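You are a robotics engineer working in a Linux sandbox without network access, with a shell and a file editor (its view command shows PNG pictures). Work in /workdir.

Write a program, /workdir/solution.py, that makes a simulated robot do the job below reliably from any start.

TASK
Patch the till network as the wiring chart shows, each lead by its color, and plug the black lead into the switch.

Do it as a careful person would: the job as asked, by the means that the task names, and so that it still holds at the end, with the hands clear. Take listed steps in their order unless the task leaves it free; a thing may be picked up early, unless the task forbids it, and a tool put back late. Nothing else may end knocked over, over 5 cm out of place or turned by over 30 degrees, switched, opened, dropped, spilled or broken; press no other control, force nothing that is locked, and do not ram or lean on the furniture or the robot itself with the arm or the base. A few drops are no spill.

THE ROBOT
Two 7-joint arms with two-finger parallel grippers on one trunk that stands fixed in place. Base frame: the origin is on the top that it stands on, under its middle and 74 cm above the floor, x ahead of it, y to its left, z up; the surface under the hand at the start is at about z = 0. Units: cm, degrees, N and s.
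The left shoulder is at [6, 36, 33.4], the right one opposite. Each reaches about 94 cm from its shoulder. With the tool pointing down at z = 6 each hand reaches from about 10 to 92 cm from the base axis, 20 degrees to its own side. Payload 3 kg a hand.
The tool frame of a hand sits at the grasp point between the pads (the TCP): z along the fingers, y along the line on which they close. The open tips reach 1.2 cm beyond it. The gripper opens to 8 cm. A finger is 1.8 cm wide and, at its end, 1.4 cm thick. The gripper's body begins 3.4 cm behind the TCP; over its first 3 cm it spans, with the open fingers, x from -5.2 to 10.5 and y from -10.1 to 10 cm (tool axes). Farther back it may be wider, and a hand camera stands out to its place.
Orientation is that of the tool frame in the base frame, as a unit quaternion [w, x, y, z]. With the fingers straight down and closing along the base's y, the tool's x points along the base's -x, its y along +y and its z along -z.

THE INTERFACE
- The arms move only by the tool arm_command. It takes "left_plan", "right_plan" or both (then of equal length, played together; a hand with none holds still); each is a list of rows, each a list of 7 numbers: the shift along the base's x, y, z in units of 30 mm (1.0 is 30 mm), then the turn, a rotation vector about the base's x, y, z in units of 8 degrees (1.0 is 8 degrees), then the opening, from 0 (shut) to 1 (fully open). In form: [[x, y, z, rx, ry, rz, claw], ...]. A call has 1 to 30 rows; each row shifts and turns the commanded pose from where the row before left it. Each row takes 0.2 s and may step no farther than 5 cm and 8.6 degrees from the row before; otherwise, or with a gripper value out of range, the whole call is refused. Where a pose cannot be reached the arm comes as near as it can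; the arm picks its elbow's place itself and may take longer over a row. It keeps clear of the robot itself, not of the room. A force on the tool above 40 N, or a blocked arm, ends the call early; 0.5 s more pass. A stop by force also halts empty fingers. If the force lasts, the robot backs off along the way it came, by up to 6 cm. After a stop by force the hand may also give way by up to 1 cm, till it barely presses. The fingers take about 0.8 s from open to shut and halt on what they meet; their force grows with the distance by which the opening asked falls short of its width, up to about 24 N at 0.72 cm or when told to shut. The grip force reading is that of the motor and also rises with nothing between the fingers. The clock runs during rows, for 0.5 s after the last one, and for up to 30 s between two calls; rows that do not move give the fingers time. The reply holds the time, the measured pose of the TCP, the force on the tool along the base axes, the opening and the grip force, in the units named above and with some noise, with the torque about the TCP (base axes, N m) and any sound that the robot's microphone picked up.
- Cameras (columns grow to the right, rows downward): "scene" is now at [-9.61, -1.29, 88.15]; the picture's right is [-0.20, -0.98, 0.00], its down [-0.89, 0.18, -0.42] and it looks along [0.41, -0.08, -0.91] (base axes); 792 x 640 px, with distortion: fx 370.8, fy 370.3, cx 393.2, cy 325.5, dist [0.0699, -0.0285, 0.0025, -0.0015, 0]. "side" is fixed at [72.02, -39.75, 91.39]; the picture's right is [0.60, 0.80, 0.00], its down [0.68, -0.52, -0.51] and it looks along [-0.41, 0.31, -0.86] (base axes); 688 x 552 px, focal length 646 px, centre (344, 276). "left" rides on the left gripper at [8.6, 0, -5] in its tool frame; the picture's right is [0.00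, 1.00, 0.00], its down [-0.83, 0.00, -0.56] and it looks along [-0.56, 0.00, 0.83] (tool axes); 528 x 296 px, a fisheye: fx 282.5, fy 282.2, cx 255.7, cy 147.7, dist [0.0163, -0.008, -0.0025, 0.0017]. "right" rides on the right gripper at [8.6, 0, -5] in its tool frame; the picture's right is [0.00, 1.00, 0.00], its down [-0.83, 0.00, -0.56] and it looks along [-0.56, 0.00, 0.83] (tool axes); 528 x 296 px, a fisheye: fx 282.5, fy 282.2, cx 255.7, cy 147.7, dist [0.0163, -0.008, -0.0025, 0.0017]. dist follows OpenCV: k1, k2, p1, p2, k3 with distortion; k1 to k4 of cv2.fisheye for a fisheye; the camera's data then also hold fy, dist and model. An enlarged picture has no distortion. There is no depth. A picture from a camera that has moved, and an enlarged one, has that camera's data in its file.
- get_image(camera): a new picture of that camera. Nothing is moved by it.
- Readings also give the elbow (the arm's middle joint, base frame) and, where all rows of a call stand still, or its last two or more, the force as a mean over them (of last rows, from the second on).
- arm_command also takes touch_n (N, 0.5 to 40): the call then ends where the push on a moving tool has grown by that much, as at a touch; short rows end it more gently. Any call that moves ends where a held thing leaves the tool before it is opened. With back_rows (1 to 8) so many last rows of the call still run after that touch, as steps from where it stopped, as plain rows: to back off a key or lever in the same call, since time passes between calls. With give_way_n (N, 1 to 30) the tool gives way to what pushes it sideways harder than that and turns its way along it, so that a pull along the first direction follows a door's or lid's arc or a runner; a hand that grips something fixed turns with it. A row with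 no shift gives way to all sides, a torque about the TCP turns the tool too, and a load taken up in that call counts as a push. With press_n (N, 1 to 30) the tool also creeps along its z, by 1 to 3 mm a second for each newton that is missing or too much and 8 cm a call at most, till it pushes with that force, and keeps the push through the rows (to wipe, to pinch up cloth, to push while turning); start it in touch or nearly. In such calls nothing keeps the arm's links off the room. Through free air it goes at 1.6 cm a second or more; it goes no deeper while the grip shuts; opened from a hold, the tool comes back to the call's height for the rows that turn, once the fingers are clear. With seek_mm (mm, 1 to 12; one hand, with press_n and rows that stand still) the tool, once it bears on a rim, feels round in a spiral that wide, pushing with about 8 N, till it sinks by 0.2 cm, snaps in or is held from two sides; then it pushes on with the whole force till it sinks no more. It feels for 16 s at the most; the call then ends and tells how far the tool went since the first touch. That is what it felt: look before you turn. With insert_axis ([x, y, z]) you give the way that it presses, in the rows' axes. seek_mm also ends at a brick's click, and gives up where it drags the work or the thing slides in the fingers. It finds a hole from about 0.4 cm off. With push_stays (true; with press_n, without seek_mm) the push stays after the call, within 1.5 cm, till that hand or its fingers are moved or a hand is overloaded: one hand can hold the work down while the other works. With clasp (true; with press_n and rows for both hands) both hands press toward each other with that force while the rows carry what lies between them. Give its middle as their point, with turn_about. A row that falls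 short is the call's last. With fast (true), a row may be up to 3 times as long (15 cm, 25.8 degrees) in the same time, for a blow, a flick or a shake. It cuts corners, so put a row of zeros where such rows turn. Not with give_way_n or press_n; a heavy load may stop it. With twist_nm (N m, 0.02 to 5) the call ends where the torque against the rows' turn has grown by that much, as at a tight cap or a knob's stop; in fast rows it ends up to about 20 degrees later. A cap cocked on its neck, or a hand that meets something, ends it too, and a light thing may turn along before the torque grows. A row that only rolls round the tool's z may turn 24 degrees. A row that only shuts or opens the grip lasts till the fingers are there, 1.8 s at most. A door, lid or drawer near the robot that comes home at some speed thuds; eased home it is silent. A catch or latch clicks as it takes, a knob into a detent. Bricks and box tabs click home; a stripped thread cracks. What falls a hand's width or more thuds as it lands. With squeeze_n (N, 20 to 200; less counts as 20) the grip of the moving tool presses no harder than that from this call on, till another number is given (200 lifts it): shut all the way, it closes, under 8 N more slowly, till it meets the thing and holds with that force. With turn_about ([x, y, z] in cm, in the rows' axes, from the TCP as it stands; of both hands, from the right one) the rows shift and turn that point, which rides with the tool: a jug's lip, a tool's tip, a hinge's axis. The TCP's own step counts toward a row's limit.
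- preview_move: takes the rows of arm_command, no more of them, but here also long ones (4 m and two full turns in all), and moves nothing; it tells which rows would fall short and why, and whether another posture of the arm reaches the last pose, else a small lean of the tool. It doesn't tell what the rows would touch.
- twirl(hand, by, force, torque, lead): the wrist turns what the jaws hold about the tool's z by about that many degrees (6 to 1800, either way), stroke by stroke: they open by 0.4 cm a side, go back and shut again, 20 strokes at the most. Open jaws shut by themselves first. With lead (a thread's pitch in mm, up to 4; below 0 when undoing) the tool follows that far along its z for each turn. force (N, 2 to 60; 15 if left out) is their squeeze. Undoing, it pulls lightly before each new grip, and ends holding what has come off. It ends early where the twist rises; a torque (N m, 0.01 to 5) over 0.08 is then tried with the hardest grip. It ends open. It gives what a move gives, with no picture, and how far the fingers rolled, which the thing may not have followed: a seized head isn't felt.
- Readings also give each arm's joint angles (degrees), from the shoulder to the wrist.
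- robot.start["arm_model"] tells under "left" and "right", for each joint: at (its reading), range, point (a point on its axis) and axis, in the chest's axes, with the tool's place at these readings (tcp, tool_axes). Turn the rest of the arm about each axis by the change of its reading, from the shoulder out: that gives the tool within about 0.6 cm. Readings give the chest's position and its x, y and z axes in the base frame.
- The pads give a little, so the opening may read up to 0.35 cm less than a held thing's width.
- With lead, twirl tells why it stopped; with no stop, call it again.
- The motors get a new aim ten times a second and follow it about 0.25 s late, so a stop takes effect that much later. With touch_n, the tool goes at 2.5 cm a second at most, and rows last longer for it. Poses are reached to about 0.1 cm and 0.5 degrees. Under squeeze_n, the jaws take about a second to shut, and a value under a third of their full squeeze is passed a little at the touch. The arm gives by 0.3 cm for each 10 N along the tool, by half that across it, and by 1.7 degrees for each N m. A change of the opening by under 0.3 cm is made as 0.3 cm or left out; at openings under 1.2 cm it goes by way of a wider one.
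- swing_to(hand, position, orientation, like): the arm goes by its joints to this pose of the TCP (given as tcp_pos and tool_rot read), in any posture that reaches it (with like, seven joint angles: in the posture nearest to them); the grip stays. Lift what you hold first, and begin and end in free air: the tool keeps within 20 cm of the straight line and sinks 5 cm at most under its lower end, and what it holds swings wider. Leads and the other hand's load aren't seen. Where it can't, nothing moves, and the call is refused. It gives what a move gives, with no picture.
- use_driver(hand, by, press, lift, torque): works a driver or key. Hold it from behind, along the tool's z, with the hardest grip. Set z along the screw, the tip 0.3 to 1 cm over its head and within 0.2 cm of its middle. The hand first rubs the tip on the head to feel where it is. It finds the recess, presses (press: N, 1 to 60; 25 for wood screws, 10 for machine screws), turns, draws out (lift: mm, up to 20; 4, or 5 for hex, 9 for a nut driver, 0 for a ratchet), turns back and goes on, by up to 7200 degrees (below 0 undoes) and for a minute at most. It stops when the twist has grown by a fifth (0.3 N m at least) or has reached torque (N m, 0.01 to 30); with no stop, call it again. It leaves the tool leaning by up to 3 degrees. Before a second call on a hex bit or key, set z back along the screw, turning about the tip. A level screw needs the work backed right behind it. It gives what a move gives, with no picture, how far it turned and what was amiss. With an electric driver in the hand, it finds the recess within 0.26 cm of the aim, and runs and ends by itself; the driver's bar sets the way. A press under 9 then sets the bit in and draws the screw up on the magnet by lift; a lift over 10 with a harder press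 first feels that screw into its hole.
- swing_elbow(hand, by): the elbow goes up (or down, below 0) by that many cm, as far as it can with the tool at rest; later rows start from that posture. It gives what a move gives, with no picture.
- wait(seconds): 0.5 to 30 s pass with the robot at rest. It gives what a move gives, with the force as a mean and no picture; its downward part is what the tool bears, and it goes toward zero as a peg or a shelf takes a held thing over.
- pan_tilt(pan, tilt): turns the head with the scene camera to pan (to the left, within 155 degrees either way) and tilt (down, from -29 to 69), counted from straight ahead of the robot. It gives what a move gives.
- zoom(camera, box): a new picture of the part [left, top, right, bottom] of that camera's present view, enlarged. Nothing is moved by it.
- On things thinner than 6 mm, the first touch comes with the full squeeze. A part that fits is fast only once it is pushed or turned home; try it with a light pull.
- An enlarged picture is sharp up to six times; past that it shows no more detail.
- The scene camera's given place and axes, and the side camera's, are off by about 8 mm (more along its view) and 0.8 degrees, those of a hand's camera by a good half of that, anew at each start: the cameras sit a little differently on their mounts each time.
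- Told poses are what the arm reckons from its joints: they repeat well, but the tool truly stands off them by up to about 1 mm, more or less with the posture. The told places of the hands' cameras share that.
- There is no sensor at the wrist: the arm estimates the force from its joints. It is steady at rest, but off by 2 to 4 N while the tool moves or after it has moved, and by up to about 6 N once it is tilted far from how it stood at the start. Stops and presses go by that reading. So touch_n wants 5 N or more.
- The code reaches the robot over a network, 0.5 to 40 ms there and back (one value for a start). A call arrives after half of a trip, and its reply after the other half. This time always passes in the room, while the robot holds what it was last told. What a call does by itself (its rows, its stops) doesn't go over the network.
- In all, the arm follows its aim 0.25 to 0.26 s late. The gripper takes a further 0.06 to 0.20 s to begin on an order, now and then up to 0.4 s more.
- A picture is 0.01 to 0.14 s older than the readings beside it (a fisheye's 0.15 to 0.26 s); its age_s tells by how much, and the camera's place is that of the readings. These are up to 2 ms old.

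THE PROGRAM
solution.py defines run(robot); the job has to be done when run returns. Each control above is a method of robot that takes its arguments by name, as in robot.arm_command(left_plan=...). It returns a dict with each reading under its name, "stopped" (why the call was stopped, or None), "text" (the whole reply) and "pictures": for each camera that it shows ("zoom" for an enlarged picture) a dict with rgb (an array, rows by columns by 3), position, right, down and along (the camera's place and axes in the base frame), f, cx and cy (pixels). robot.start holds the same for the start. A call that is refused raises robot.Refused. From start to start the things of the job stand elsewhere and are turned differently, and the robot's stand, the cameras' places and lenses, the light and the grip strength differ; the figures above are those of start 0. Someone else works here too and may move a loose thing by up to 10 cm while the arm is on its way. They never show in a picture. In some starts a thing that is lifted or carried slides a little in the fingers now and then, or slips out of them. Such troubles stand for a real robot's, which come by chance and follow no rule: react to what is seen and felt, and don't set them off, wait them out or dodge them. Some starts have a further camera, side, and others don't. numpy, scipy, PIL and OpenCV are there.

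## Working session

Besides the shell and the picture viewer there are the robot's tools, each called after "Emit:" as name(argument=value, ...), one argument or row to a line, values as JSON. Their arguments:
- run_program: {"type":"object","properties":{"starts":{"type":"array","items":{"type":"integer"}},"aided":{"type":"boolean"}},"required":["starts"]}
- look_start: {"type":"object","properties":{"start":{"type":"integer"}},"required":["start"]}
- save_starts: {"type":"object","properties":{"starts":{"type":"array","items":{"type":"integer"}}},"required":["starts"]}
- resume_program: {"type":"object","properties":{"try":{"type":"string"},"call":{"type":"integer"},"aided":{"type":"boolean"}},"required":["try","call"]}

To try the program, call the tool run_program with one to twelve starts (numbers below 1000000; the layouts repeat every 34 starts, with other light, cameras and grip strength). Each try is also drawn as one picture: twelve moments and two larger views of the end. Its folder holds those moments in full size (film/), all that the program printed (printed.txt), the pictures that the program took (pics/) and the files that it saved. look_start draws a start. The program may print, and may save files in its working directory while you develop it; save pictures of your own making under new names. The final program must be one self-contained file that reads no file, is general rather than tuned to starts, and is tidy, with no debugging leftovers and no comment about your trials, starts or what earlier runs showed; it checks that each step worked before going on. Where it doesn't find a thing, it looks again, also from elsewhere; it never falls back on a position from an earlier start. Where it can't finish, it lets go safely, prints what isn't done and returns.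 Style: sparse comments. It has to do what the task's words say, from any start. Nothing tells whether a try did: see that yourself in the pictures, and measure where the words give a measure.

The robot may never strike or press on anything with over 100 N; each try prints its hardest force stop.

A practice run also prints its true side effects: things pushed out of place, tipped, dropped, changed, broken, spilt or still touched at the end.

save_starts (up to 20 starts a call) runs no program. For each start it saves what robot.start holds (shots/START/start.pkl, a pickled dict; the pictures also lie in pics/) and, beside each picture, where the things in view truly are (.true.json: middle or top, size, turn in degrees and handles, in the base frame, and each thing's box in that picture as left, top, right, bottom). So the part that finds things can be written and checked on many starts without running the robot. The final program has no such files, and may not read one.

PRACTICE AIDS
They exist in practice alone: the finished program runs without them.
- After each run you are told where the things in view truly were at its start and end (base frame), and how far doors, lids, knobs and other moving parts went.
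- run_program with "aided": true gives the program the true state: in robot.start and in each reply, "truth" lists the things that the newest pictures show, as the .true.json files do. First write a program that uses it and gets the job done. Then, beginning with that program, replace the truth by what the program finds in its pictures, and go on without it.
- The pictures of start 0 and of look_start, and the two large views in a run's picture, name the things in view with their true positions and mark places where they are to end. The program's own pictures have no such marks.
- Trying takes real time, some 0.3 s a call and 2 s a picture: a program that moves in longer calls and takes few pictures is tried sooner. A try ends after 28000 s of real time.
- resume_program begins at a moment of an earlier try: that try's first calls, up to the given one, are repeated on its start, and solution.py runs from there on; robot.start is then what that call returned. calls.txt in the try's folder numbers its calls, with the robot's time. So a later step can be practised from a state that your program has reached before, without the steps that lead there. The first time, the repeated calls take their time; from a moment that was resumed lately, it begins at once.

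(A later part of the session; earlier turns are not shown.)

```bash
cd /workdir && cat src/p3_arm.py src/p4_setup.py
```

```text
# ---------------------------------------------------------------- arms

class Arm:
    """One arm with its camera, driven in the board's frame."""

    def __init__(self, job, name):
        self.job, self.name = job, name
        self.side = 1 if name == 'left' else -1
        self.shoulder = np.array(job.robot.start['chest position']) + [6.0, 36.0 * self.side, 0.0]
        self.mount = np.zeros(6)
        self.opening = min(8.0, float(self.reading('gripper_width')))
        self.holding = False
        self.goal = self.measured(self.wound_yaw())
        lens = View.of(job.robot.start['pictures'][name])
        self.lens = lens.placed(inv(frame(self.goal)) @ lens.T)

    def reading(self, key):
        return np.array(self.job.reply[f'{self.name}_{key}'], float)

    def measured(self, near_yaw):
        T = np.eye(4)
        T[:3, :3] = Rotation.from_quat(np.roll(self.reading('tool_rot'), -1)).as_matrix() @ FLIP
        T[:3, 3] = self.reading('tcp_pos')
        return coords(T, near_yaw)

    def to_base(self, v):
        board = self.job.board
        return np.concatenate([apply(frame(board), v[..., :3]), v[..., 3:] + [board[3], 0, 0]], -1)

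    def to_board(self, v):
        board = self.job.board
        return np.concatenate([apply(inv(frame(board)), v[..., :3]), v[..., 3:] - [board[3], 0, 0]], -1)

    @property
    def aim(self):
        return self.to_board(self.goal)

    @property
    def at(self):
        return self.to_board(self.measured(self.goal[3]))

    @property
    def force(self):
        return self.reading('contact_force') @ frame(self.job.board)[:3, :3]

    def strain(self, v):
        """Below 1 where the arm can take the pose; the yaw counts with its winding."""
        v = self.to_base(v)
        up = frame(v)[..., :3, 2]
        flange = v[..., :3] + 20.7 * up - self.shoulder
        radial = flange - np.sum(flange * up, -1, keepdims=True) * up
        stretch = norm(flange - 8.8 * radial / norm(radial, axis=-1, keepdims=True), axis=-1)
        twist = self.side * (v[..., 3] - bearing(flange)) + 45.0
        # The idle arm needs more room at the height of its shoulder, and when it is reached past.
        other = flange[..., :2] + [0.0, 2 * self.shoulder[1]]
        past = np.clip(1 - self.side * other[..., 1] / 8, 0, 1.5)
        room = 21 + past * np.interp(v[..., 2], [7, 13], [0.5, 3.7]) + np.interp(v[..., 2], [14, 17], [0, 5])
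        return np.max([0.5 + (stretch / 70.5) ** 2 / 2, 26.7 / norm(flange, axis=-1),
                       np.abs(twist) / 152.0, room / norm(other, axis=-1)], 0)

    def effort(self, v):
        """The worst strain on the way down to the pose along the fingers."""
        return np.max([self.strain(backed(v, height)) for height in (0, 6, 12)], 0)

    def cramp(self, v):
        """How far the pose lies within the ring round the arm's own base where its elbow is nearly folded."""
        return np.clip(35 - norm(self.to_base(v)[..., :2] - self.shoulder[:2], axis=-1), 0, None)

    def route(self, start, end, limit):
        """A path that bends and leans away from where the strain would pass the limit, short of the boxes."""
        line = np.linspace(start, end, 10)

        def bends(x):
            ahead, left, pitch, roll = np.pad(x.reshape(4, -1), ((0, 0), (1, 1)))
            return pose(ahead, left, 0, 0, 3 * pitch, 3 * roll)

        def cost(x):
            path = line + bends(x)
            return np.r_[0.3 * x, np.diff(bends(x), axis=0).ravel() * np.tile([1, 1, 0, 0, 0.4, 0.4], len(line) - 1),
                         300 * np.clip(self.strain(path) - limit, 0, None),
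                         10 * np.clip(path[:, 0] - np.maximum(line[:, 0], -4.5), 0, None)]

        return list(line + bends(least_squares(cost, np.zeros(4 * (len(line) - 2)), max_nfev=20).x))

    def way(self, start, end, onward):
        """A route from which the robot says that it can go on through the onward poses; None if there is none."""
        routes = (self.route(start, end, limit) for limit in (0.96, 0.9, 0.85))
        return next((route for route in routes if self.can(route + onward)), None)

    def rows(self, path, step):
        rows, last = [], self.goal
        for v in map(self.to_base, path):
            # Close to its own base the arm swings its elbow about, so it is given more time there.
            stride = min(step, 2.2) if norm(v[:2] - self.shoulder[:2]) < 42 else step
            count = int(max(1, np.ceil(norm(v[:3] - last[:3]) / stride), np.ceil(np.abs(v - last)[3:].sum() / 8.2)))
            frames = [frame(last + (v - last) * k / count) for k in range(count + 1)]
            for a, b in zip(frames, frames[1:]):
                turn = Rotation.from_matrix(b[:3, :3] @ a[:3, :3].T).as_rotvec(degrees=True)
                rows.append(np.r_[(b - a)[:3, 3] / 3.0, turn / 8.0, self.opening / 8.0].tolist())
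            last = v
        return rows

    def can(self, path):
        """Whether the robot says that it can follow the whole path from here."""
        rows = np.array(self.rows(path, 4.5))
        merged = []
        for group in np.array_split(rows, min(len(rows), 30)):
            turn = Rotation.identity()
            for row in group:
                turn = Rotation.from_rotvec(8.0 * row[3:6], degrees=True) * turn
            merged.append(np.r_[group[:, :3].sum(0), turn.as_rotvec(degrees=True) / 8.0, group[-1, 6]].tolist())
        try:
            return 'fall short' not in self.job.robot.preview_move(**{f'{self.name}_plan': merged})['text']
        except self.job.robot.Refused:
            return False

    def move(self, *path, opening=None, step=4.5, rest=0, **options):
        """Follows the path; returns why it was cut short, if it was."""
        if opening is not None:
            self.opening, self.holding = opening, False
        rows = self.rows(path, step) if path else []
        rows += [[0.0] * 6 + [float(self.opening) / 8.0]] * max(rest, not path)
        for first in range(0, len(rows), 30):
            reply = self.job.robot.arm_command(**{f'{self.name}_plan': rows[first:first + 30]}, **options)
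            self.job.reply = reply
            if reply['stopped'] or 'press_n' in options:
                self.goal = self.measured(self.wound_yaw())
                self.holding &= 'left the tool' not in reply['text']
                return reply['stopped'] or ''
        if path:
            self.goal = self.to_base(path[-1])
            miss = self.at - path[-1]
            if norm(miss[:3]) > 0.9 or norm(miss[3:]) > 5:
                self.goal = self.measured(self.wound_yaw())
                return 'out of reach'
        return ''

    def wound_yaw(self):
        """The hand's yaw with its winding, roughly, from the wrist's last joint."""
        return bearing(self.reading('tcp_pos') - self.shoulder) + self.side * self.reading('joint angles')[6]

    def go(self, *path, **options):
        stopped = self.move(*path, **options)
        if stopped:
            raise Trouble(f'the {self.name} arm did not arrive ({stopped})')

    def swing(self, azimuth, radius, z, yaw):
        """By the joints to an upright pose, with the elbow straight over the arm."""
        upper, fore, out, rise = 32.7, 39.3, radius - 8.8, z + 20.7 - self.shoulder[2]
        span = np.hypot(out, rise)
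        elbow = 206.7 - np.degrees(np.arccos((upper ** 2 + fore ** 2 - span ** 2) / (2 * upper * fore)))
        lean = 75.4 - np.degrees(np.arctan2(rise, out) + np.arccos((upper ** 2 + span ** 2 - fore ** 2) / (2 * upper * span)))
        like = [-self.side * azimuth, lean, 0.0, elbow, 0.0, 180 - lean - elbow, self.side * (yaw - azimuth)]
        goal = pose(*(self.shoulder[:2] + radius * heading(azimuth)), z, yaw)
        orientation = np.roll(Rotation.from_matrix(frame(goal)[:3, :3] @ FLIP).as_quat(), 1)
        self.job.reply = self.job.robot.swing_to(hand=self.name, position=goal[:3].tolist(),
                                                 orientation=orientation.tolist(), like=[float(q) for q in like])
        self.goal = self.measured(self.wound_yaw()) if self.job.reply['stopped'] else goal
        if self.job.reply['stopped']:
            raise Trouble(f'the {self.name} arm was stopped on its way')

    def shaft(self, v, spare=0):
        """The nearest upright pose above which the hand can go straight up, clear of the robot and the chart."""
        x, y, turn = combinations(*[np.arange(-20, 21, 2.0)] * 2, [0, 20, -20, 45, -45, 90, -90])
        spots = v * [1, 1, 1, 1, 0, 0] + pose(x, y, 0, turn)
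        high = spots * [1, 1, 0, 1, 1, 1] + pose(z=TRAVEL_Z)
        reach, trunk = (norm(self.to_base(spots)[:, :2] - middle, axis=1) for middle in (self.shoulder[:2], 0))
        cost = (np.hypot(x, y) + np.abs(turn) / 8 + 300 * np.clip(self.strain(high) - 0.96 + spare / 200, 0, None)
                + 5 * np.clip(33 + spare - reach, 0, None) + 3 * np.clip(min(20, norm(self.to_base(v)[:2])) - trunk, 0, None)
                + np.clip(spots[:, 0] - max(v[0], -2), 0, None) + 9 * np.clip(spots[:, 0] - max(v[0], 2), 0, None))
        return spots[cost.argmin()]

    def snagged(self):
        """Whether a lead shows in front of a finger, where it can hang on the ledge behind the pad."""
        ys = self.opening / 2 + np.linspace(0.3, 1.1, 9)
        fingers = apply(frame(self.at), grid([-0.9], np.r_[ys, -ys], np.linspace(-0.6, 1.4, 21))[0])
        image, _ = self.look(WIDE).sample(fingers)
        DBG('   snagged', [np.mean(tint(image, colour) > 0).round(3) for colour in PATCH_COLOURS], self.at, self.force)
        return any(np.mean(tint(image, colour) > 0) > 0.04 for colour in PATCH_COLOURS)

    def shake_off(self, height):
        """Rises gently to that height, and turns the fingers about for as long as a lead hangs on them."""
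        top = np.r_[self.aim[:2], height, self.aim[3:]]
        for turn in (pose(yaw=50), pose(yaw=-50), pose(roll=35), pose(roll=-35)) * 2:
            if 'force' not in self.move(top, step=1, touch_n=10) and not self.snagged():
                return
            low = self.aim - pose(z=1)
            if self.job.clear((low + turn)[None], 8.0)[0] and self.can([low + turn]):
                self.move(low, low + turn, opening=8.0, touch_n=SNAG)

    def rise(self):
        """Up to travelling height: straight, else farther out from the shoulder, else by the joints."""
        guard = {'touch_n': SNAG} if self.goal[2] < CLEAR_Z + 1.5 else {}
        for spare, low, high in ((0, 9, 1), (4, 5, 8), (9, 5, 8), (15, 3, 8)):
            if self.goal[2] > TRAVEL_Z - high:
                return
            if self.goal[2] > 8 and self.reading('joint angles')[5] < -25:
                break
            lifted = self.aim + pose(z=np.clip(low - self.goal[2], 0, 6))
            spot = self.shaft(lifted, spare)
            if 'force' in self.move(lifted, spot, np.r_[spot[:2], TRAVEL_Z, spot[3:]], **guard):
                self.shake_off(max(self.goal[2] + 3, CLEAR_Z))
        if self.goal[2] < 8:
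            self.move(self.aim - pose(np.clip(self.aim[0] + 10, 0, 8)), step=1.5, touch_n=SNAG)
        spot = self.shaft(self.aim, 4)
        self.swing_round(self.to_base(np.r_[spot[:2], TRAVEL_Z, spot[3:]]))

    def swing_round(self, goal):
        """Round the arm's own base to an upright pose in the base frame."""
        start, end = (np.array([bearing(v[:2] - self.shoulder[:2]), norm(v[:2] - self.shoulder[:2]), v[2], v[3]])
                      for v in (self.goal, goal))
        for share in np.linspace(0, 1, 2 + int(abs(end[0] - start[0]) / 75))[1:]:
            self.swing(*(start + share * (end - start)))

    def travel(self, target, opening):
        """Up, across and down to the target."""
        self.rise()
        spot = self.shaft(target)
        self.swing_round(self.to_base(np.r_[spot[:2], TRAVEL_Z, spot[3:]]))
        path = [np.r_[spot[:2], target[2:]], target]
        if not self.can(path):
            raise Trouble(f'the {self.name} arm cannot get there')
        self.go(*path, opening=opening, rest=2)

    def park(self):
        azimuth = PARK_AZIMUTH * self.side
        spot = pose(*(self.shoulder[:2] + PARK_REACH * heading(azimuth)), PARK_Z, azimuth)
        if norm(self.goal - spot) > 0.5:
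            self.rise()
            self.swing_round(spot)

    def zoom_on(self, point, span):
        """The zoom that shows so many cm round a point of the hand's frame."""
        x, y, z = apply(inv(self.lens.T @ frame(self.mount)), point)
        return np.degrees([np.arctan2(x, np.hypot(y, z)), np.arctan2(y, z), span / norm([x, y, z])])

    def picture(self, zoom):
        """A zoomed picture as the robot tells it, in the base frame."""
        column, row, width = self.lens.f * np.radians(zoom) + np.r_[self.lens.centre, 0]
        row = min(row, len(self.lens.rgb) - 3)
        box = np.round([column - width / 2, row - 2, column + width / 2, row + 2]).tolist()
        return View.of(self.job.robot.zoom(camera=self.name, box=box)['pictures']['zoom'])

    def look(self, zoom):
        view = self.picture(zoom)
        return view.placed(inv(frame(self.job.board)) @ view.T @ frame(self.mount))


# ---------------------------------------------------------------- the job

@dataclass
class Grasp:
    cost: float
    kind: str
    arm: Arm
    hand: np.ndarray
    opening: float
    direct: bool
    plug: Plug
    port: int

    @property
    def pinch(self):
        """The step of the cable that lies between the fingers."""
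        return norm(self.plug.cable - self.hand[:2], axis=1).argmin()

    @property
    def beyond(self):
        """The length of lead from the fingers to the plug's front."""
        return 0.5 * self.pinch - TAIL

    @property
    def onward(self):
        """The bearing of the cable, towards the plug, at the fingers."""
        return bearing(self.plug.cable[self.pinch - 2] - self.plug.cable[self.pinch + 2])


class Job:
    def __init__(self, robot):
        self.robot, self.reply = robot, robot.start
        self.board = pose()
        self.ports = PORTS.copy()
        self.arms = [Arm(self, 'left'), Arm(self, 'right')]
        self.scene = None
        self.scene_fix = np.eye(4)
        self.wiring = None
        self.marks = None
        self.plugged, self.home = set(), set()
        self.history, self.blocked = [], []
        self.doubts, self.turns, self.searches = Counter(), Counter(), 0

    def park(self):
        for arm in self.arms:
            arm.park()

    def scene_zoom(self, corners):
        """The scene camera's zoom on the given points, in the board's frame."""
        pixels = self.scene.placed(self.scene_fix @ self.scene.T).project(corners)
        size = np.array(self.scene.rgb.shape[1::-1])
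        box = np.r_[np.clip(pixels.min(0), 0, size - 20), np.clip(pixels.max(0), 20, size)]
        view = View.of(self.robot.zoom(camera='scene', box=box.round().tolist())['pictures']['zoom'])
        return view.placed(self.scene_fix @ view.T)

    def locate_board(self):
        for pan, tilt in ((0, 62), (35, 55), (-35, 55), (0, 45), (70, 55), (-70, 55)):
            self.reply = self.robot.pan_tilt(pan=pan, tilt=tilt)
            self.scene = View.of(self.robot.get_image(camera='scene')['pictures']['scene'])
            board = find_board(self.scene, (30, 0), 75, 0.3)
            if board is None:
                continue
            self.scene_fix = inv(frame(board))
            view = self.scene_zoom(block([-5, 14], [-15, -52], [BOX_TOP]))
            shift = find_board(view, (4, SWITCH_MIDDLE), 20, 0.08)
            if shift is not None:
                self.board = coords(frame(board) @ frame(shift))
                self.scene_fix = inv(frame(self.board))
                return
        raise Trouble('the switch was not found')

    def read_wiring(self):
        for left, right in ((15, -50), (25, -20), (-5, -65)):
            self.wiring = read_chart(self.scene_zoom(block([22], [left, right], [8, 27])))
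            if self.wiring:
                self.wiring['black'] = [POWER]
                return
        raise Trouble('the wiring chart could not be read')

    def calibrate(self):
        """Finds the ports and how each hand's camera sits, from several views of the ports."""
        def stations(y, swing):
            return [pose(-4, y, 13, 0, 8), pose(-5, y + swing / 8, 11, -swing, 8), pose(-5, y - swing / 8, 11, swing, 8)]

        def plan(arm):
            middles = (-6.6, -30.7)
            y, swing = min(((y, swing) for y in middles for swing in (40, 30, 20)),
                           key=lambda o: max(0.93, arm.strain(np.array(stations(*o))).max()) - o[1] / 2000 + arm.side * o[0] / 1e4)
            other = pose(-4, sum(middles) - y, 13)
            return stations(y, swing) + [other if arm.strain(other) < 0.98 else pose(-3.2, y, 8, 0, 5)]

        views = []
        for arm, path in sorted(((arm, plan(arm)) for arm in self.arms), key=lambda item: item[1][0][1]):
            if not views:
                self.find_switch_from_above(arm)
            arm.travel(path[0], 8.0)
            for station in path:
                arm.move(station, rest=2)
                views.append((arm, arm.picture(NEAR)))
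            self.adjust(views)
            arm.park()
        self.align_scene()

    def align_scene(self):
        """Corrects the scene camera's told place by where it shows the ports."""
        view = self.scene_zoom(block([-3, 3], [3, -46], [3.4]))
        found = [(port, find_port(view, port, 1.1, False)) for port in self.ports[:POWER]]
        seen = [(port, view.project(spot)) for port, spot in found if spot is not None]
        if len(seen) >= 5:
            ports, pixels = map(np.array, zip(*seen))

            def fix(x):
                return frame(pose(0, -20, 3.4)) @ frame(x) @ frame(pose(0, 20, -3.4))

            def cost(x):
                error = (view.placed(fix(x) @ view.T).project(ports) - pixels).ravel() / view.scale(ports[0]) / 0.05
                return np.r_[error / (1 + error ** 2) ** 0.25, x / [0.5, 0.5, 1, 1, 1, 1]]

            x = least_squares(cost, np.zeros(6)).x
            DBG('scene fix', len(seen), x, np.abs(cost(x)[:-6]).max())
            self.scene_fix = fix(x) @ self.scene_fix

    def find_switch_from_above(self, arm):
        for x, y, z in ((2, SWITCH_MIDDLE, 30), (-5, SWITCH_MIDDLE + 5, 30), (-8, SWITCH_MIDDLE - 5, 25)):
            arm.travel(arm.shaft(pose(x, y, z)), 8.0)
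            shift = find_board(arm.look(WIDE), (4, SWITCH_MIDDLE), 20, 0.08)
            if shift is not None:
                self.board = coords(frame(self.board) @ frame(shift))
                return
        raise Trouble('the hand camera does not see the switch')

    def adjust(self, views):
        """Takes the best fit to the ports. They repeat along the board, so it is begun at several places."""
        fits = []
        for shift in (0, 2.15, -2.15, 4.3, -4.3):
            fits.append(self.fit_ports(views, coords(frame(self.board) @ frame(pose(0, shift)))))
            if fits[-1][0] > 0.9:
                break
        share, board, ports, mounts = max(fits, key=lambda fit: fit[0])
        if share < 0.8:
            raise Trouble('the views of the ports do not agree')
        self.board, self.ports = board, ports
        for arm in self.arms:
            arm.mount = mounts[arm]

    def fit_ports(self, views, start):
        """Gives the share of ports that match, the board's pose, the ports and the cameras' mounts."""
        def unpack(x):
            ports = PORTS.copy()
            ports[SWITCH] += x[4:7]
            mounts = {arm: x[7 + 6 * n:13 + 6 * n] for n, arm in enumerate(self.arms)}
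            return start + pose(*x[:4]), ports, mounts, x[19:].reshape(-1, 3)

        def placed(x):
            board, ports, mounts, slips = unpack(x)
            to_board = inv(frame(board))
            return ports, [view.placed(frame(pose(*slip)) @ to_board @ view.T @ frame(mounts[arm]))
                           for (arm, view), slip in zip(views, slips)]

        def misfit(x):
            ports, cameras = placed(x)
            return np.reshape([(cameras[n].project(ports[k]) - pixel) / cameras[n].scale(ports[k])
                               for n, k, pixel in seen], (-1, 2))

        def cost(x):
            error = misfit(x).ravel() / 0.012
            return np.r_[error / (1 + (error / 3) ** 2) ** 0.25, x / spread]

        spread = np.r_[2, 2, 0.05, 3, 0.04, 0.3, 0.03, [0.6] * 12, [0.05] * 3 * len(views)]
        x = np.r_[np.zeros(7), self.arms[0].mount, self.arms[1].mount, np.zeros(3 * len(views))]
        for search in (1.6, 1.1, 0.2):
            ports, cameras = placed(x)
            sought = [(n, k, find_port(camera, ports[k], search, k == POWER)) for n, camera in enumerate(cameras)
                      for k in np.flatnonzero(camera.shows(camera.project(ports), 0.8 * camera.scale(ports)[:, None]))]
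            seen = [(n, k, cameras[n].project(spot)) for n, k, spot in sought if spot is not None]
            x = least_squares(cost, x, x_scale=spread).x
        good = sum(k != POWER and gap < 0.06 for (_, k, _), gap in zip(seen, norm(misfit(x), axis=1)))
        DBG('adjust', sum(k != POWER for _, k, _ in sought), good, unpack(x)[0][[0, 1, 3]], x[7:10], x[13:16])
        return good / max(sum(k != POWER for _, k, _ in sought), 3 * len(views)), *unpack(x)[:3]
```

```bash
cd /workdir && cat src/p5_plan.py
```

```text
    # ------------------------------------------------------------ planning

    def clear(self, hands, opening, margin=0.2):
        """Whether the hand in each of these poses keeps off the board's boxes and the robot's feet."""
        points = apply(frame(hands), np.r_[HAND_POINTS, finger_points(opening)])
        x, y, z = np.moveaxis(points, -1, 0)
        hit = np.zeros(x.shape, bool)
        for x0, x1, y0, y1, top in SOLIDS:
            hit |= (x > x0 - margin) & (x < x1 + margin) & (y > y0 - margin) & (y < y1 + margin) & (z < top + 0.15)
        for foot, radius in ((pose(), 5.6), *((pose(*arm.shoulder), 10.4) for arm in self.arms)):
            middle = self.arms[0].to_board(foot)
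            hit |= (x - middle[0]) ** 2 + (y - middle[1]) ** 2 < radius ** 2
        return ~hit.any(-1) & (z[..., :len(HAND_POINTS)].min(-1) > 1.7)

    @staticmethod
    def stand(spots, yaw, pitch, roll, opening, floor):
        """Hand poses whose fingers straddle the spots, with their lowest corner at the floor's height."""
        hands = pose(0, 0, 0, yaw, pitch, roll)
        T = frame(hands)
        hands[:, 2] = floor - apply(T, finger_points(opening))[..., 2].min(1)
        up = T[:, :3, 2]
        hands[:, :2] = spots[..., :2] + up[:, :2] * ((hands[:, 2] - spots[..., 2]) / up[:, 2])[:, None]
        return hands

    def serves(self, arm, port):
        return arm.strain(pose(*self.ports[port]) + pose([-3.8, -1.6], 0, [3, 0.6])).max() < 1

    def plug_grasps(self, plug, others):
        """Ways to take the plug by its sides."""
        tall = others[others[:, 2] > 0]
        for grip, opening in ((GRIP_X, 3.0), (GRIP_X, 2.2), (GRIP_X + 0.5, 2.2)):
            spot = apply(frame(plug.pose), [grip, 0, 0]) + [0, 0, 0.25]
            level, lift = pose(*spot, plug.pose[3])[None], np.clip(spot[2] - 0.95, 0, 3)
            flip, pitch, roll, floor = combinations([0, 180], [0, 7, 14, -10, -20, -30], [0, 5, -5, 9, -9, 13, -13, 16, -16],
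                                                    np.array([0.13, 0.4, 0.65, 0.85]) + lift)
            hands = self.stand(spot, plug.pose[3] + flip, pitch, roll, opening, floor)
            bite = spot[2] + 0.45 - apply(frame(hands), [[0, -0.75, -1.2], [0, 0.75, -1.2]])[..., 2].max(1)
            width = opening / 2 + 1.5
            crowd = covered(others, level, 0.8) + np.where(floor > 0.6, covered(tall, level, width), covered(others, level, width))
            cost = (4 * np.clip(1.1 - bite, 0, 1) + np.abs(roll) / 8 + np.abs(pitch) / 10 + 0.7 * (opening < 3)
                    + 5 * (grip - GRIP_X) + crowding(crowd))
            yield 'plug', opening, hands, np.where(bite > 0.46, cost, np.inf), (flip == 0) & (pitch > -15)

    def cable_grasps(self, kind, plug, others):
        """Ways to pinch the cable: near the plug to move it, or farther back to turn it over."""
        first, best, last = (plug.hidden + 3, plug.hidden + 5, 72) if kind == 'cable' else (14, 24, 42)
        steps = np.arange(first, min(len(plug.cable) - 3, last), 2)
        if not len(steps):
            return
        spots = plug.line[steps]
        level = pose(*spots.T, bearing(plug.cable[steps - 2] - plug.cable[steps + 2]))
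        n, turn, pitch, roll = combinations(np.arange(len(steps)), [0, 15, -15, 180, 195, 165], [0, 12, -12, -25], [0, 5, -5])
        for opening in (2.0, 1.3):
            crowd = crowding(covered(others, level, opening / 2 + 1.6)) + np.minimum(covered(others, level, 3.3, 1.8) / 12, 4)
            hands = self.stand(spots[n], level[n, 3] + turn, pitch, roll, opening, np.maximum(spots[n, 2] - 1.1, 0.06))
            cost = (5.9 + np.abs(steps[n] - best) / 7 + spots[n, 2] / 3 + crowd[n] + (turn > 90) + (turn % 180 > 0) * 4 / opening
                    + np.abs(pitch) / 8 + np.abs(roll) / 3 + 2 * (opening < 2))
            yield kind, opening, hands, cost, False

    def slide_grasps(self, plug, others):
        """Ways to press the shut fingertips on a cable that lies along the board, to slide its plug out."""
        steps = np.arange(plug.hidden + 4, min(len(plug.cable) - 3, plug.hidden + 20))
        steps = steps[plug.cable[steps, 0] > -9]
        if len(steps):
            n, front, yaw, pitch = combinations(steps, [0, 0.3, 0.55], [0, 20, -20], [0, 8, 15])
            hands = pose(*plug.cable[n].T, 0.25, yaw, pitch)
            hands[:, :3] += hands[:, :3] - apply(frame(hands), np.c_[front, 0 * n, 0 * n - 1.2][:, None])[:, 0]
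            crossing = np.abs(heading(bearing(plug.cable[n - 2] - plug.cable[n + 2]))[:, 0])
            cost = (8 + np.abs(n - plug.hidden - 5) / 3 + 2 * front + np.abs(yaw) / 20 + pitch / 10 + 6 * crossing ** 2
                    + np.minimum(covered(others, hands, 1.6, 1.2) / 10, 6))
            yield 'slide', 0.0, hands, cost + 2 * crowding(covered(others[others[:, 2] > 0], hands, 1.8, 1.3)), False

    def misgiving(self, arm, kind, hands):
        """Extra cost of hand poses that are like ones tried before."""
        cost = np.zeros(len(hands))
        for grasp, weight in self.history:
            if grasp.kind == kind:
                apart = norm(hands[:, :2] - grasp.hand[:2], axis=1) / 4 + np.abs(wrap(hands[:, 3] - grasp.hand[3])) / 90
                cost += weight * np.clip(1.3 - apart, 0, 1) * (1 if grasp.arm is arm else 0.4)
        for grasp in self.blocked:
            cost += 15 * (grasp.kind == kind) * (norm(hands[:, :2] - grasp.hand[:2], axis=1) < 3)
        return cost

    def grasps(self, plug, port, marks, like=None):
        """The ways found to get at the plug, cheapest first; with `like`, only those near that grasp."""
        others, found, askew = without(marks, plug), [], self.doubts[port] >= 2
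        ways = [*self.cable_grasps('cable', plug, others), *self.slide_grasps(plug, others)]
        if not plug.hidden:
            ways += self.plug_grasps(plug, others)
        if askew:
            ways += self.cable_grasps('turn', plug, others)
        for kind, opening, hands, cost, forward in ways:
            if like and like.kind != kind:
                continue
            cost = np.where(self.clear(hands, opening), cost, np.inf) + askew * {'turn': -4, 'plug': 10}.get(kind, 8)
            for arm, turn in product([like.arm] if like else self.arms, (0, 360, -360)):
                wound = hands + pose(yaw=turn)
                direct = forward & np.full(len(hands), turn == 0 and not askew and self.serves(arm, port))
                effort = arm.effort(wound)
                total = (cost + 4 * (kind == 'plug') * ~direct + 0.3 * arm.cramp(hands)
                         + np.where(effort < 1, 20 * np.clip(effort - 0.9, 0, 1), np.inf))
                if like:
                    apart = norm(wound[:, :2] - like.hand[:2], axis=1) * (kind != 'plug')
                    total += np.where((np.abs(wound[:, 3] - like.hand[3]) < 100) & (apart < 5), apart / 2, np.inf)
                else:
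                    total += self.misgiving(arm, kind, wound)
                found += [Grasp(total[n], kind, arm, wound[n], opening, direct[n], plug, port)
                          for n in np.argsort(total)[:6] if np.isfinite(total[n])]
        return sorted(found, key=lambda grasp: grasp.cost)

    def anchor(self, plug, port):
        """The lead's other end, and how much lead there is from it to the plug; no limit if that end is loose."""
        if plug.colour == 'black':
            return SUPPLY_EXIT[:2] - [3, 0], BLACK_LENGTH - 7
        for other in set(self.wiring[plug.colour]) & self.plugged - {port}:
            return self.ports[other][:2] - [7, 0], PATCH_LENGTH - 10
        far = plug.cable[-1] - plug.pose[:2]
        return plug.pose[:2] + far * PATCH_LENGTH / norm(far), np.inf

    def ease(self, plug, port, places):
        """From 0 to 1, how easily the plug could be taken at each of these places."""
        others = without(self.marks, plug)[::2]
        takes = pose(*(places[:, :2] + GRIP_X * heading(places[:, 3])).T, 1.35, places[:, 3])
        easy = self.clear(takes, 3.0)
        easy &= np.any([(a.effort(takes) < 0.96) & (self.misgiving(a, 'plug', takes) < 2.5) & self.serves(a, port)
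                        for a in self.arms], 0)
        easy[easy] = covered(others[others[:, 2] > 0], takes[easy], 3.4, 2.0) < 2
        ease = easy.astype(float)
        ease[easy] -= 0.45 * (covered(others, takes[easy], 3.0, 2.0) > 1)
        return ease

    def destinations(self, grasp, lean=0):
        """Hand poses, best first, that lay the held lead down so that its plug is easy to take."""
        plug, port, arm = grasp.plug, grasp.port, grasp.arm
        now, stance = plug.pose, grasp.hand
        anchor, limit = self.anchor(plug, port)
        if lean:
            # A lifted plug comes down again straight ahead of the fingers.
            now = pose(*(stance[:2] + 0.85 * grasp.beyond * heading(grasp.onward)), 0, now[3] + wrap(grasp.onward - now[3]))
            stance = pose(*stance[:2], 1.9 - apply(frame(pose(roll=lean)), HAND_POINTS)[:, 2].min(), stance[3], 0, lean)
        xs, ys, turns = np.arange(-29, -3, 2.0), np.arange(-58, 21, 2.0), np.arange(-120, 121, 15.0)
        x, y, turn = combinations(xs, ys, turns)
        places = pose(x, y, 0, now[3] + turn)
        ease = self.ease(plug, port, places)
        room = ndi.uniform_filter(ease.reshape(len(xs), len(ys), -1), 3, mode='nearest').ravel()

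        before, after = now[:2] - anchor, places[:, :2] - anchor
        distance, lever = norm(after - before, axis=1), stance[:2] - now[:2]
        hands = pose(*(places[:, :2] + apply(frame(pose(yaw=turn)), [np.r_[lever, 0]])[:, 0, :2]).T,
                     stance[2], stance[3] + turn, *stance[4:])
        trunk = np.minimum(*(norm(arm.to_base(v)[:, :2], axis=1) for v in (places, hands)))
        slack, chord, span = limit - grasp.beyond, hands[:, :2] - anchor, norm(stance[:2] - anchor)
        bend, kink = turn - wrap(bearing(after) - bearing(before)), 0
        if np.isfinite(limit):
            # Slack has to bulge out flat towards the robot, or it rears up into a loop.
            side, course = np.sign(lie(port)), wrap(bearing(chord) - 180)
            bulge = side * np.degrees(np.sqrt(6 * np.clip(1 - norm(chord, axis=1) / slack, 0, 1)))
            bend, kink = places[:, 3] - (180 * side + course - bulge), side * (course + bulge)
        cost = (8 * (1 - ease) + 10 * (1 - room) + 0.15 * distance + 0.5 * arm.cramp(hands) + 0.25 * np.clip(kink - 70, 0, None)
                + 0.3 * np.clip(span - norm(chord, axis=1), 0, None) + 0.02 * np.abs(bend) + 0.07 * np.clip(np.abs(bend) - 30, 0, None)
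                + 0.06 * np.clip(np.abs(places[:, 3]) - 100, 0, None) + 0.6 * np.clip(21 - trunk, 0, None)
                + 0.5 * np.clip(np.abs(y + 20) - 34, 0, None) + 0.2 * np.clip(np.abs(x + 15) - 4, 0, None))
        usable = (arm.effort(hands) < 1) & self.clear(hands, 3.0)
        if lean:
            wrist, body = backed(hands, 21), apply(frame(hands), HAND_POINTS)
            usable &= (wrist[:, 0] < -3) & (np.abs(wrist[:, 1] + 22) < 38)
            usable &= np.all((body[..., 0] < -9) | (body[..., 2] > 7), 1)
            usable &= norm(chord, axis=1) ** 2 + (TURN_Z - 4) ** 2 < slack ** 2
        else:
            # A plug far from the fingers follows only a pull.
            sideways = np.abs(turn) / 100 + 0.03 * (distance - (after - before) @ lever / norm(lever))
            cost += max(norm(lever) - 7, 0) * sideways * min(1 + self.tries(port), 4)
            cost += 10 * (distance + np.abs(turn) / 10 < 3)
            usable &= norm(chord, axis=1) <= max(slack, span)
        usable &= cost < 45
        order = np.flatnonzero(usable)[np.argsort(cost[usable])][:200]
        order = order[np.argsort(cost[order] + 3 * (covered(without(self.marks, plug), hands[order], 2.6) > 2))]
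        DBG('destinations', lean, len(order), *[f'{places[n][[0, 1, 3]].round()} {cost[n]:.1f} {room[n]:.2f}' for n in order[:1]])
        return hands[order[np.isin(np.arange(len(order)), (0, 1, 3, 7, 15, 31))]]

    def pulls(self, grasp, pivot):
        """Hand poses, best first, that swing the cable round its fixed end and so draw the plug after it."""
        arm, stance, behind = grasp.arm, grasp.hand, grasp.plug.cable[grasp.pinch - 20]
        swing, share, follow = combinations(np.arange(-120, 121, 10.0), [0.95, 0.8], [0.7, 0.35, 0])
        lever = stance[:2] - pivot
        hands = pose(*(pivot + norm(lever) * share[:, None] * heading(bearing(lever) + swing)).T,
                     stance[2] + 1.7, stance[3] + follow * swing, *stance[4:])
        cost = (arm.cramp(hands) - np.minimum(norm(hands[:, :2] - behind, axis=1), 28) + np.abs(swing) * (1 - follow) / 30
                + np.clip(hands[:, 0] + 10, 0, None))
        usable = np.flatnonzero((arm.effort(hands) < 1) & self.clear(hands, 5.0) & (np.abs(hands[:, 1] + 20) < 38))
        DBG('pulls', hands[usable[np.argsort(cost[usable])][:1]])
        return hands[usable[np.argsort(cost[usable])][:18:3]]

    def choose(self, ends):
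        """The next grasp: a lead that is half done comes first, then the one nearest the board."""
        def urgency(colour):
            nearest = max(plug.pose[0] for plug, _ in ends if plug.colour == colour)
            return not self.plugged & set(self.wiring[colour]), -nearest

        order = sorted({plug.colour for plug, _ in ends}, key=urgency)
        options = []
        for plug, port in ends:
            for grasp in self.grasps(plug, port, self.marks)[:1]:
                cost = (grasp.cost + 18 * order.index(plug.colour) + 3 * (port in SWITCH) + 6 * bool(plug.hidden)
                        + sum(weight for tried, weight in self.history if tried.port == port) / 2)
                anchor, limit = self.anchor(plug, port)
                if np.isinf(limit):
                    # The end that is plugged first shoves the other one along, or drags it under what crosses it.
                    cost += 0.2 * max(PATCH_LENGTH - 8 - norm(self.ports[port][:2] - [8, 0] - anchor), 0)
                    cost -= 7 * (covered(without(self.marks, plug), pose(*plug.cable[:26].T), 0.7, 0.7).max() > 5)
                options.append((cost, grasp))
                DBG('   option', round(options[-1][0], 1), plug.colour, port, plug.pose[[0, 1, 3]], grasp.kind, grasp.arm.name, grasp.hand, grasp.opening, grasp.direct)
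        return min(options, key=lambda option: option[0])[1] if options else None
```

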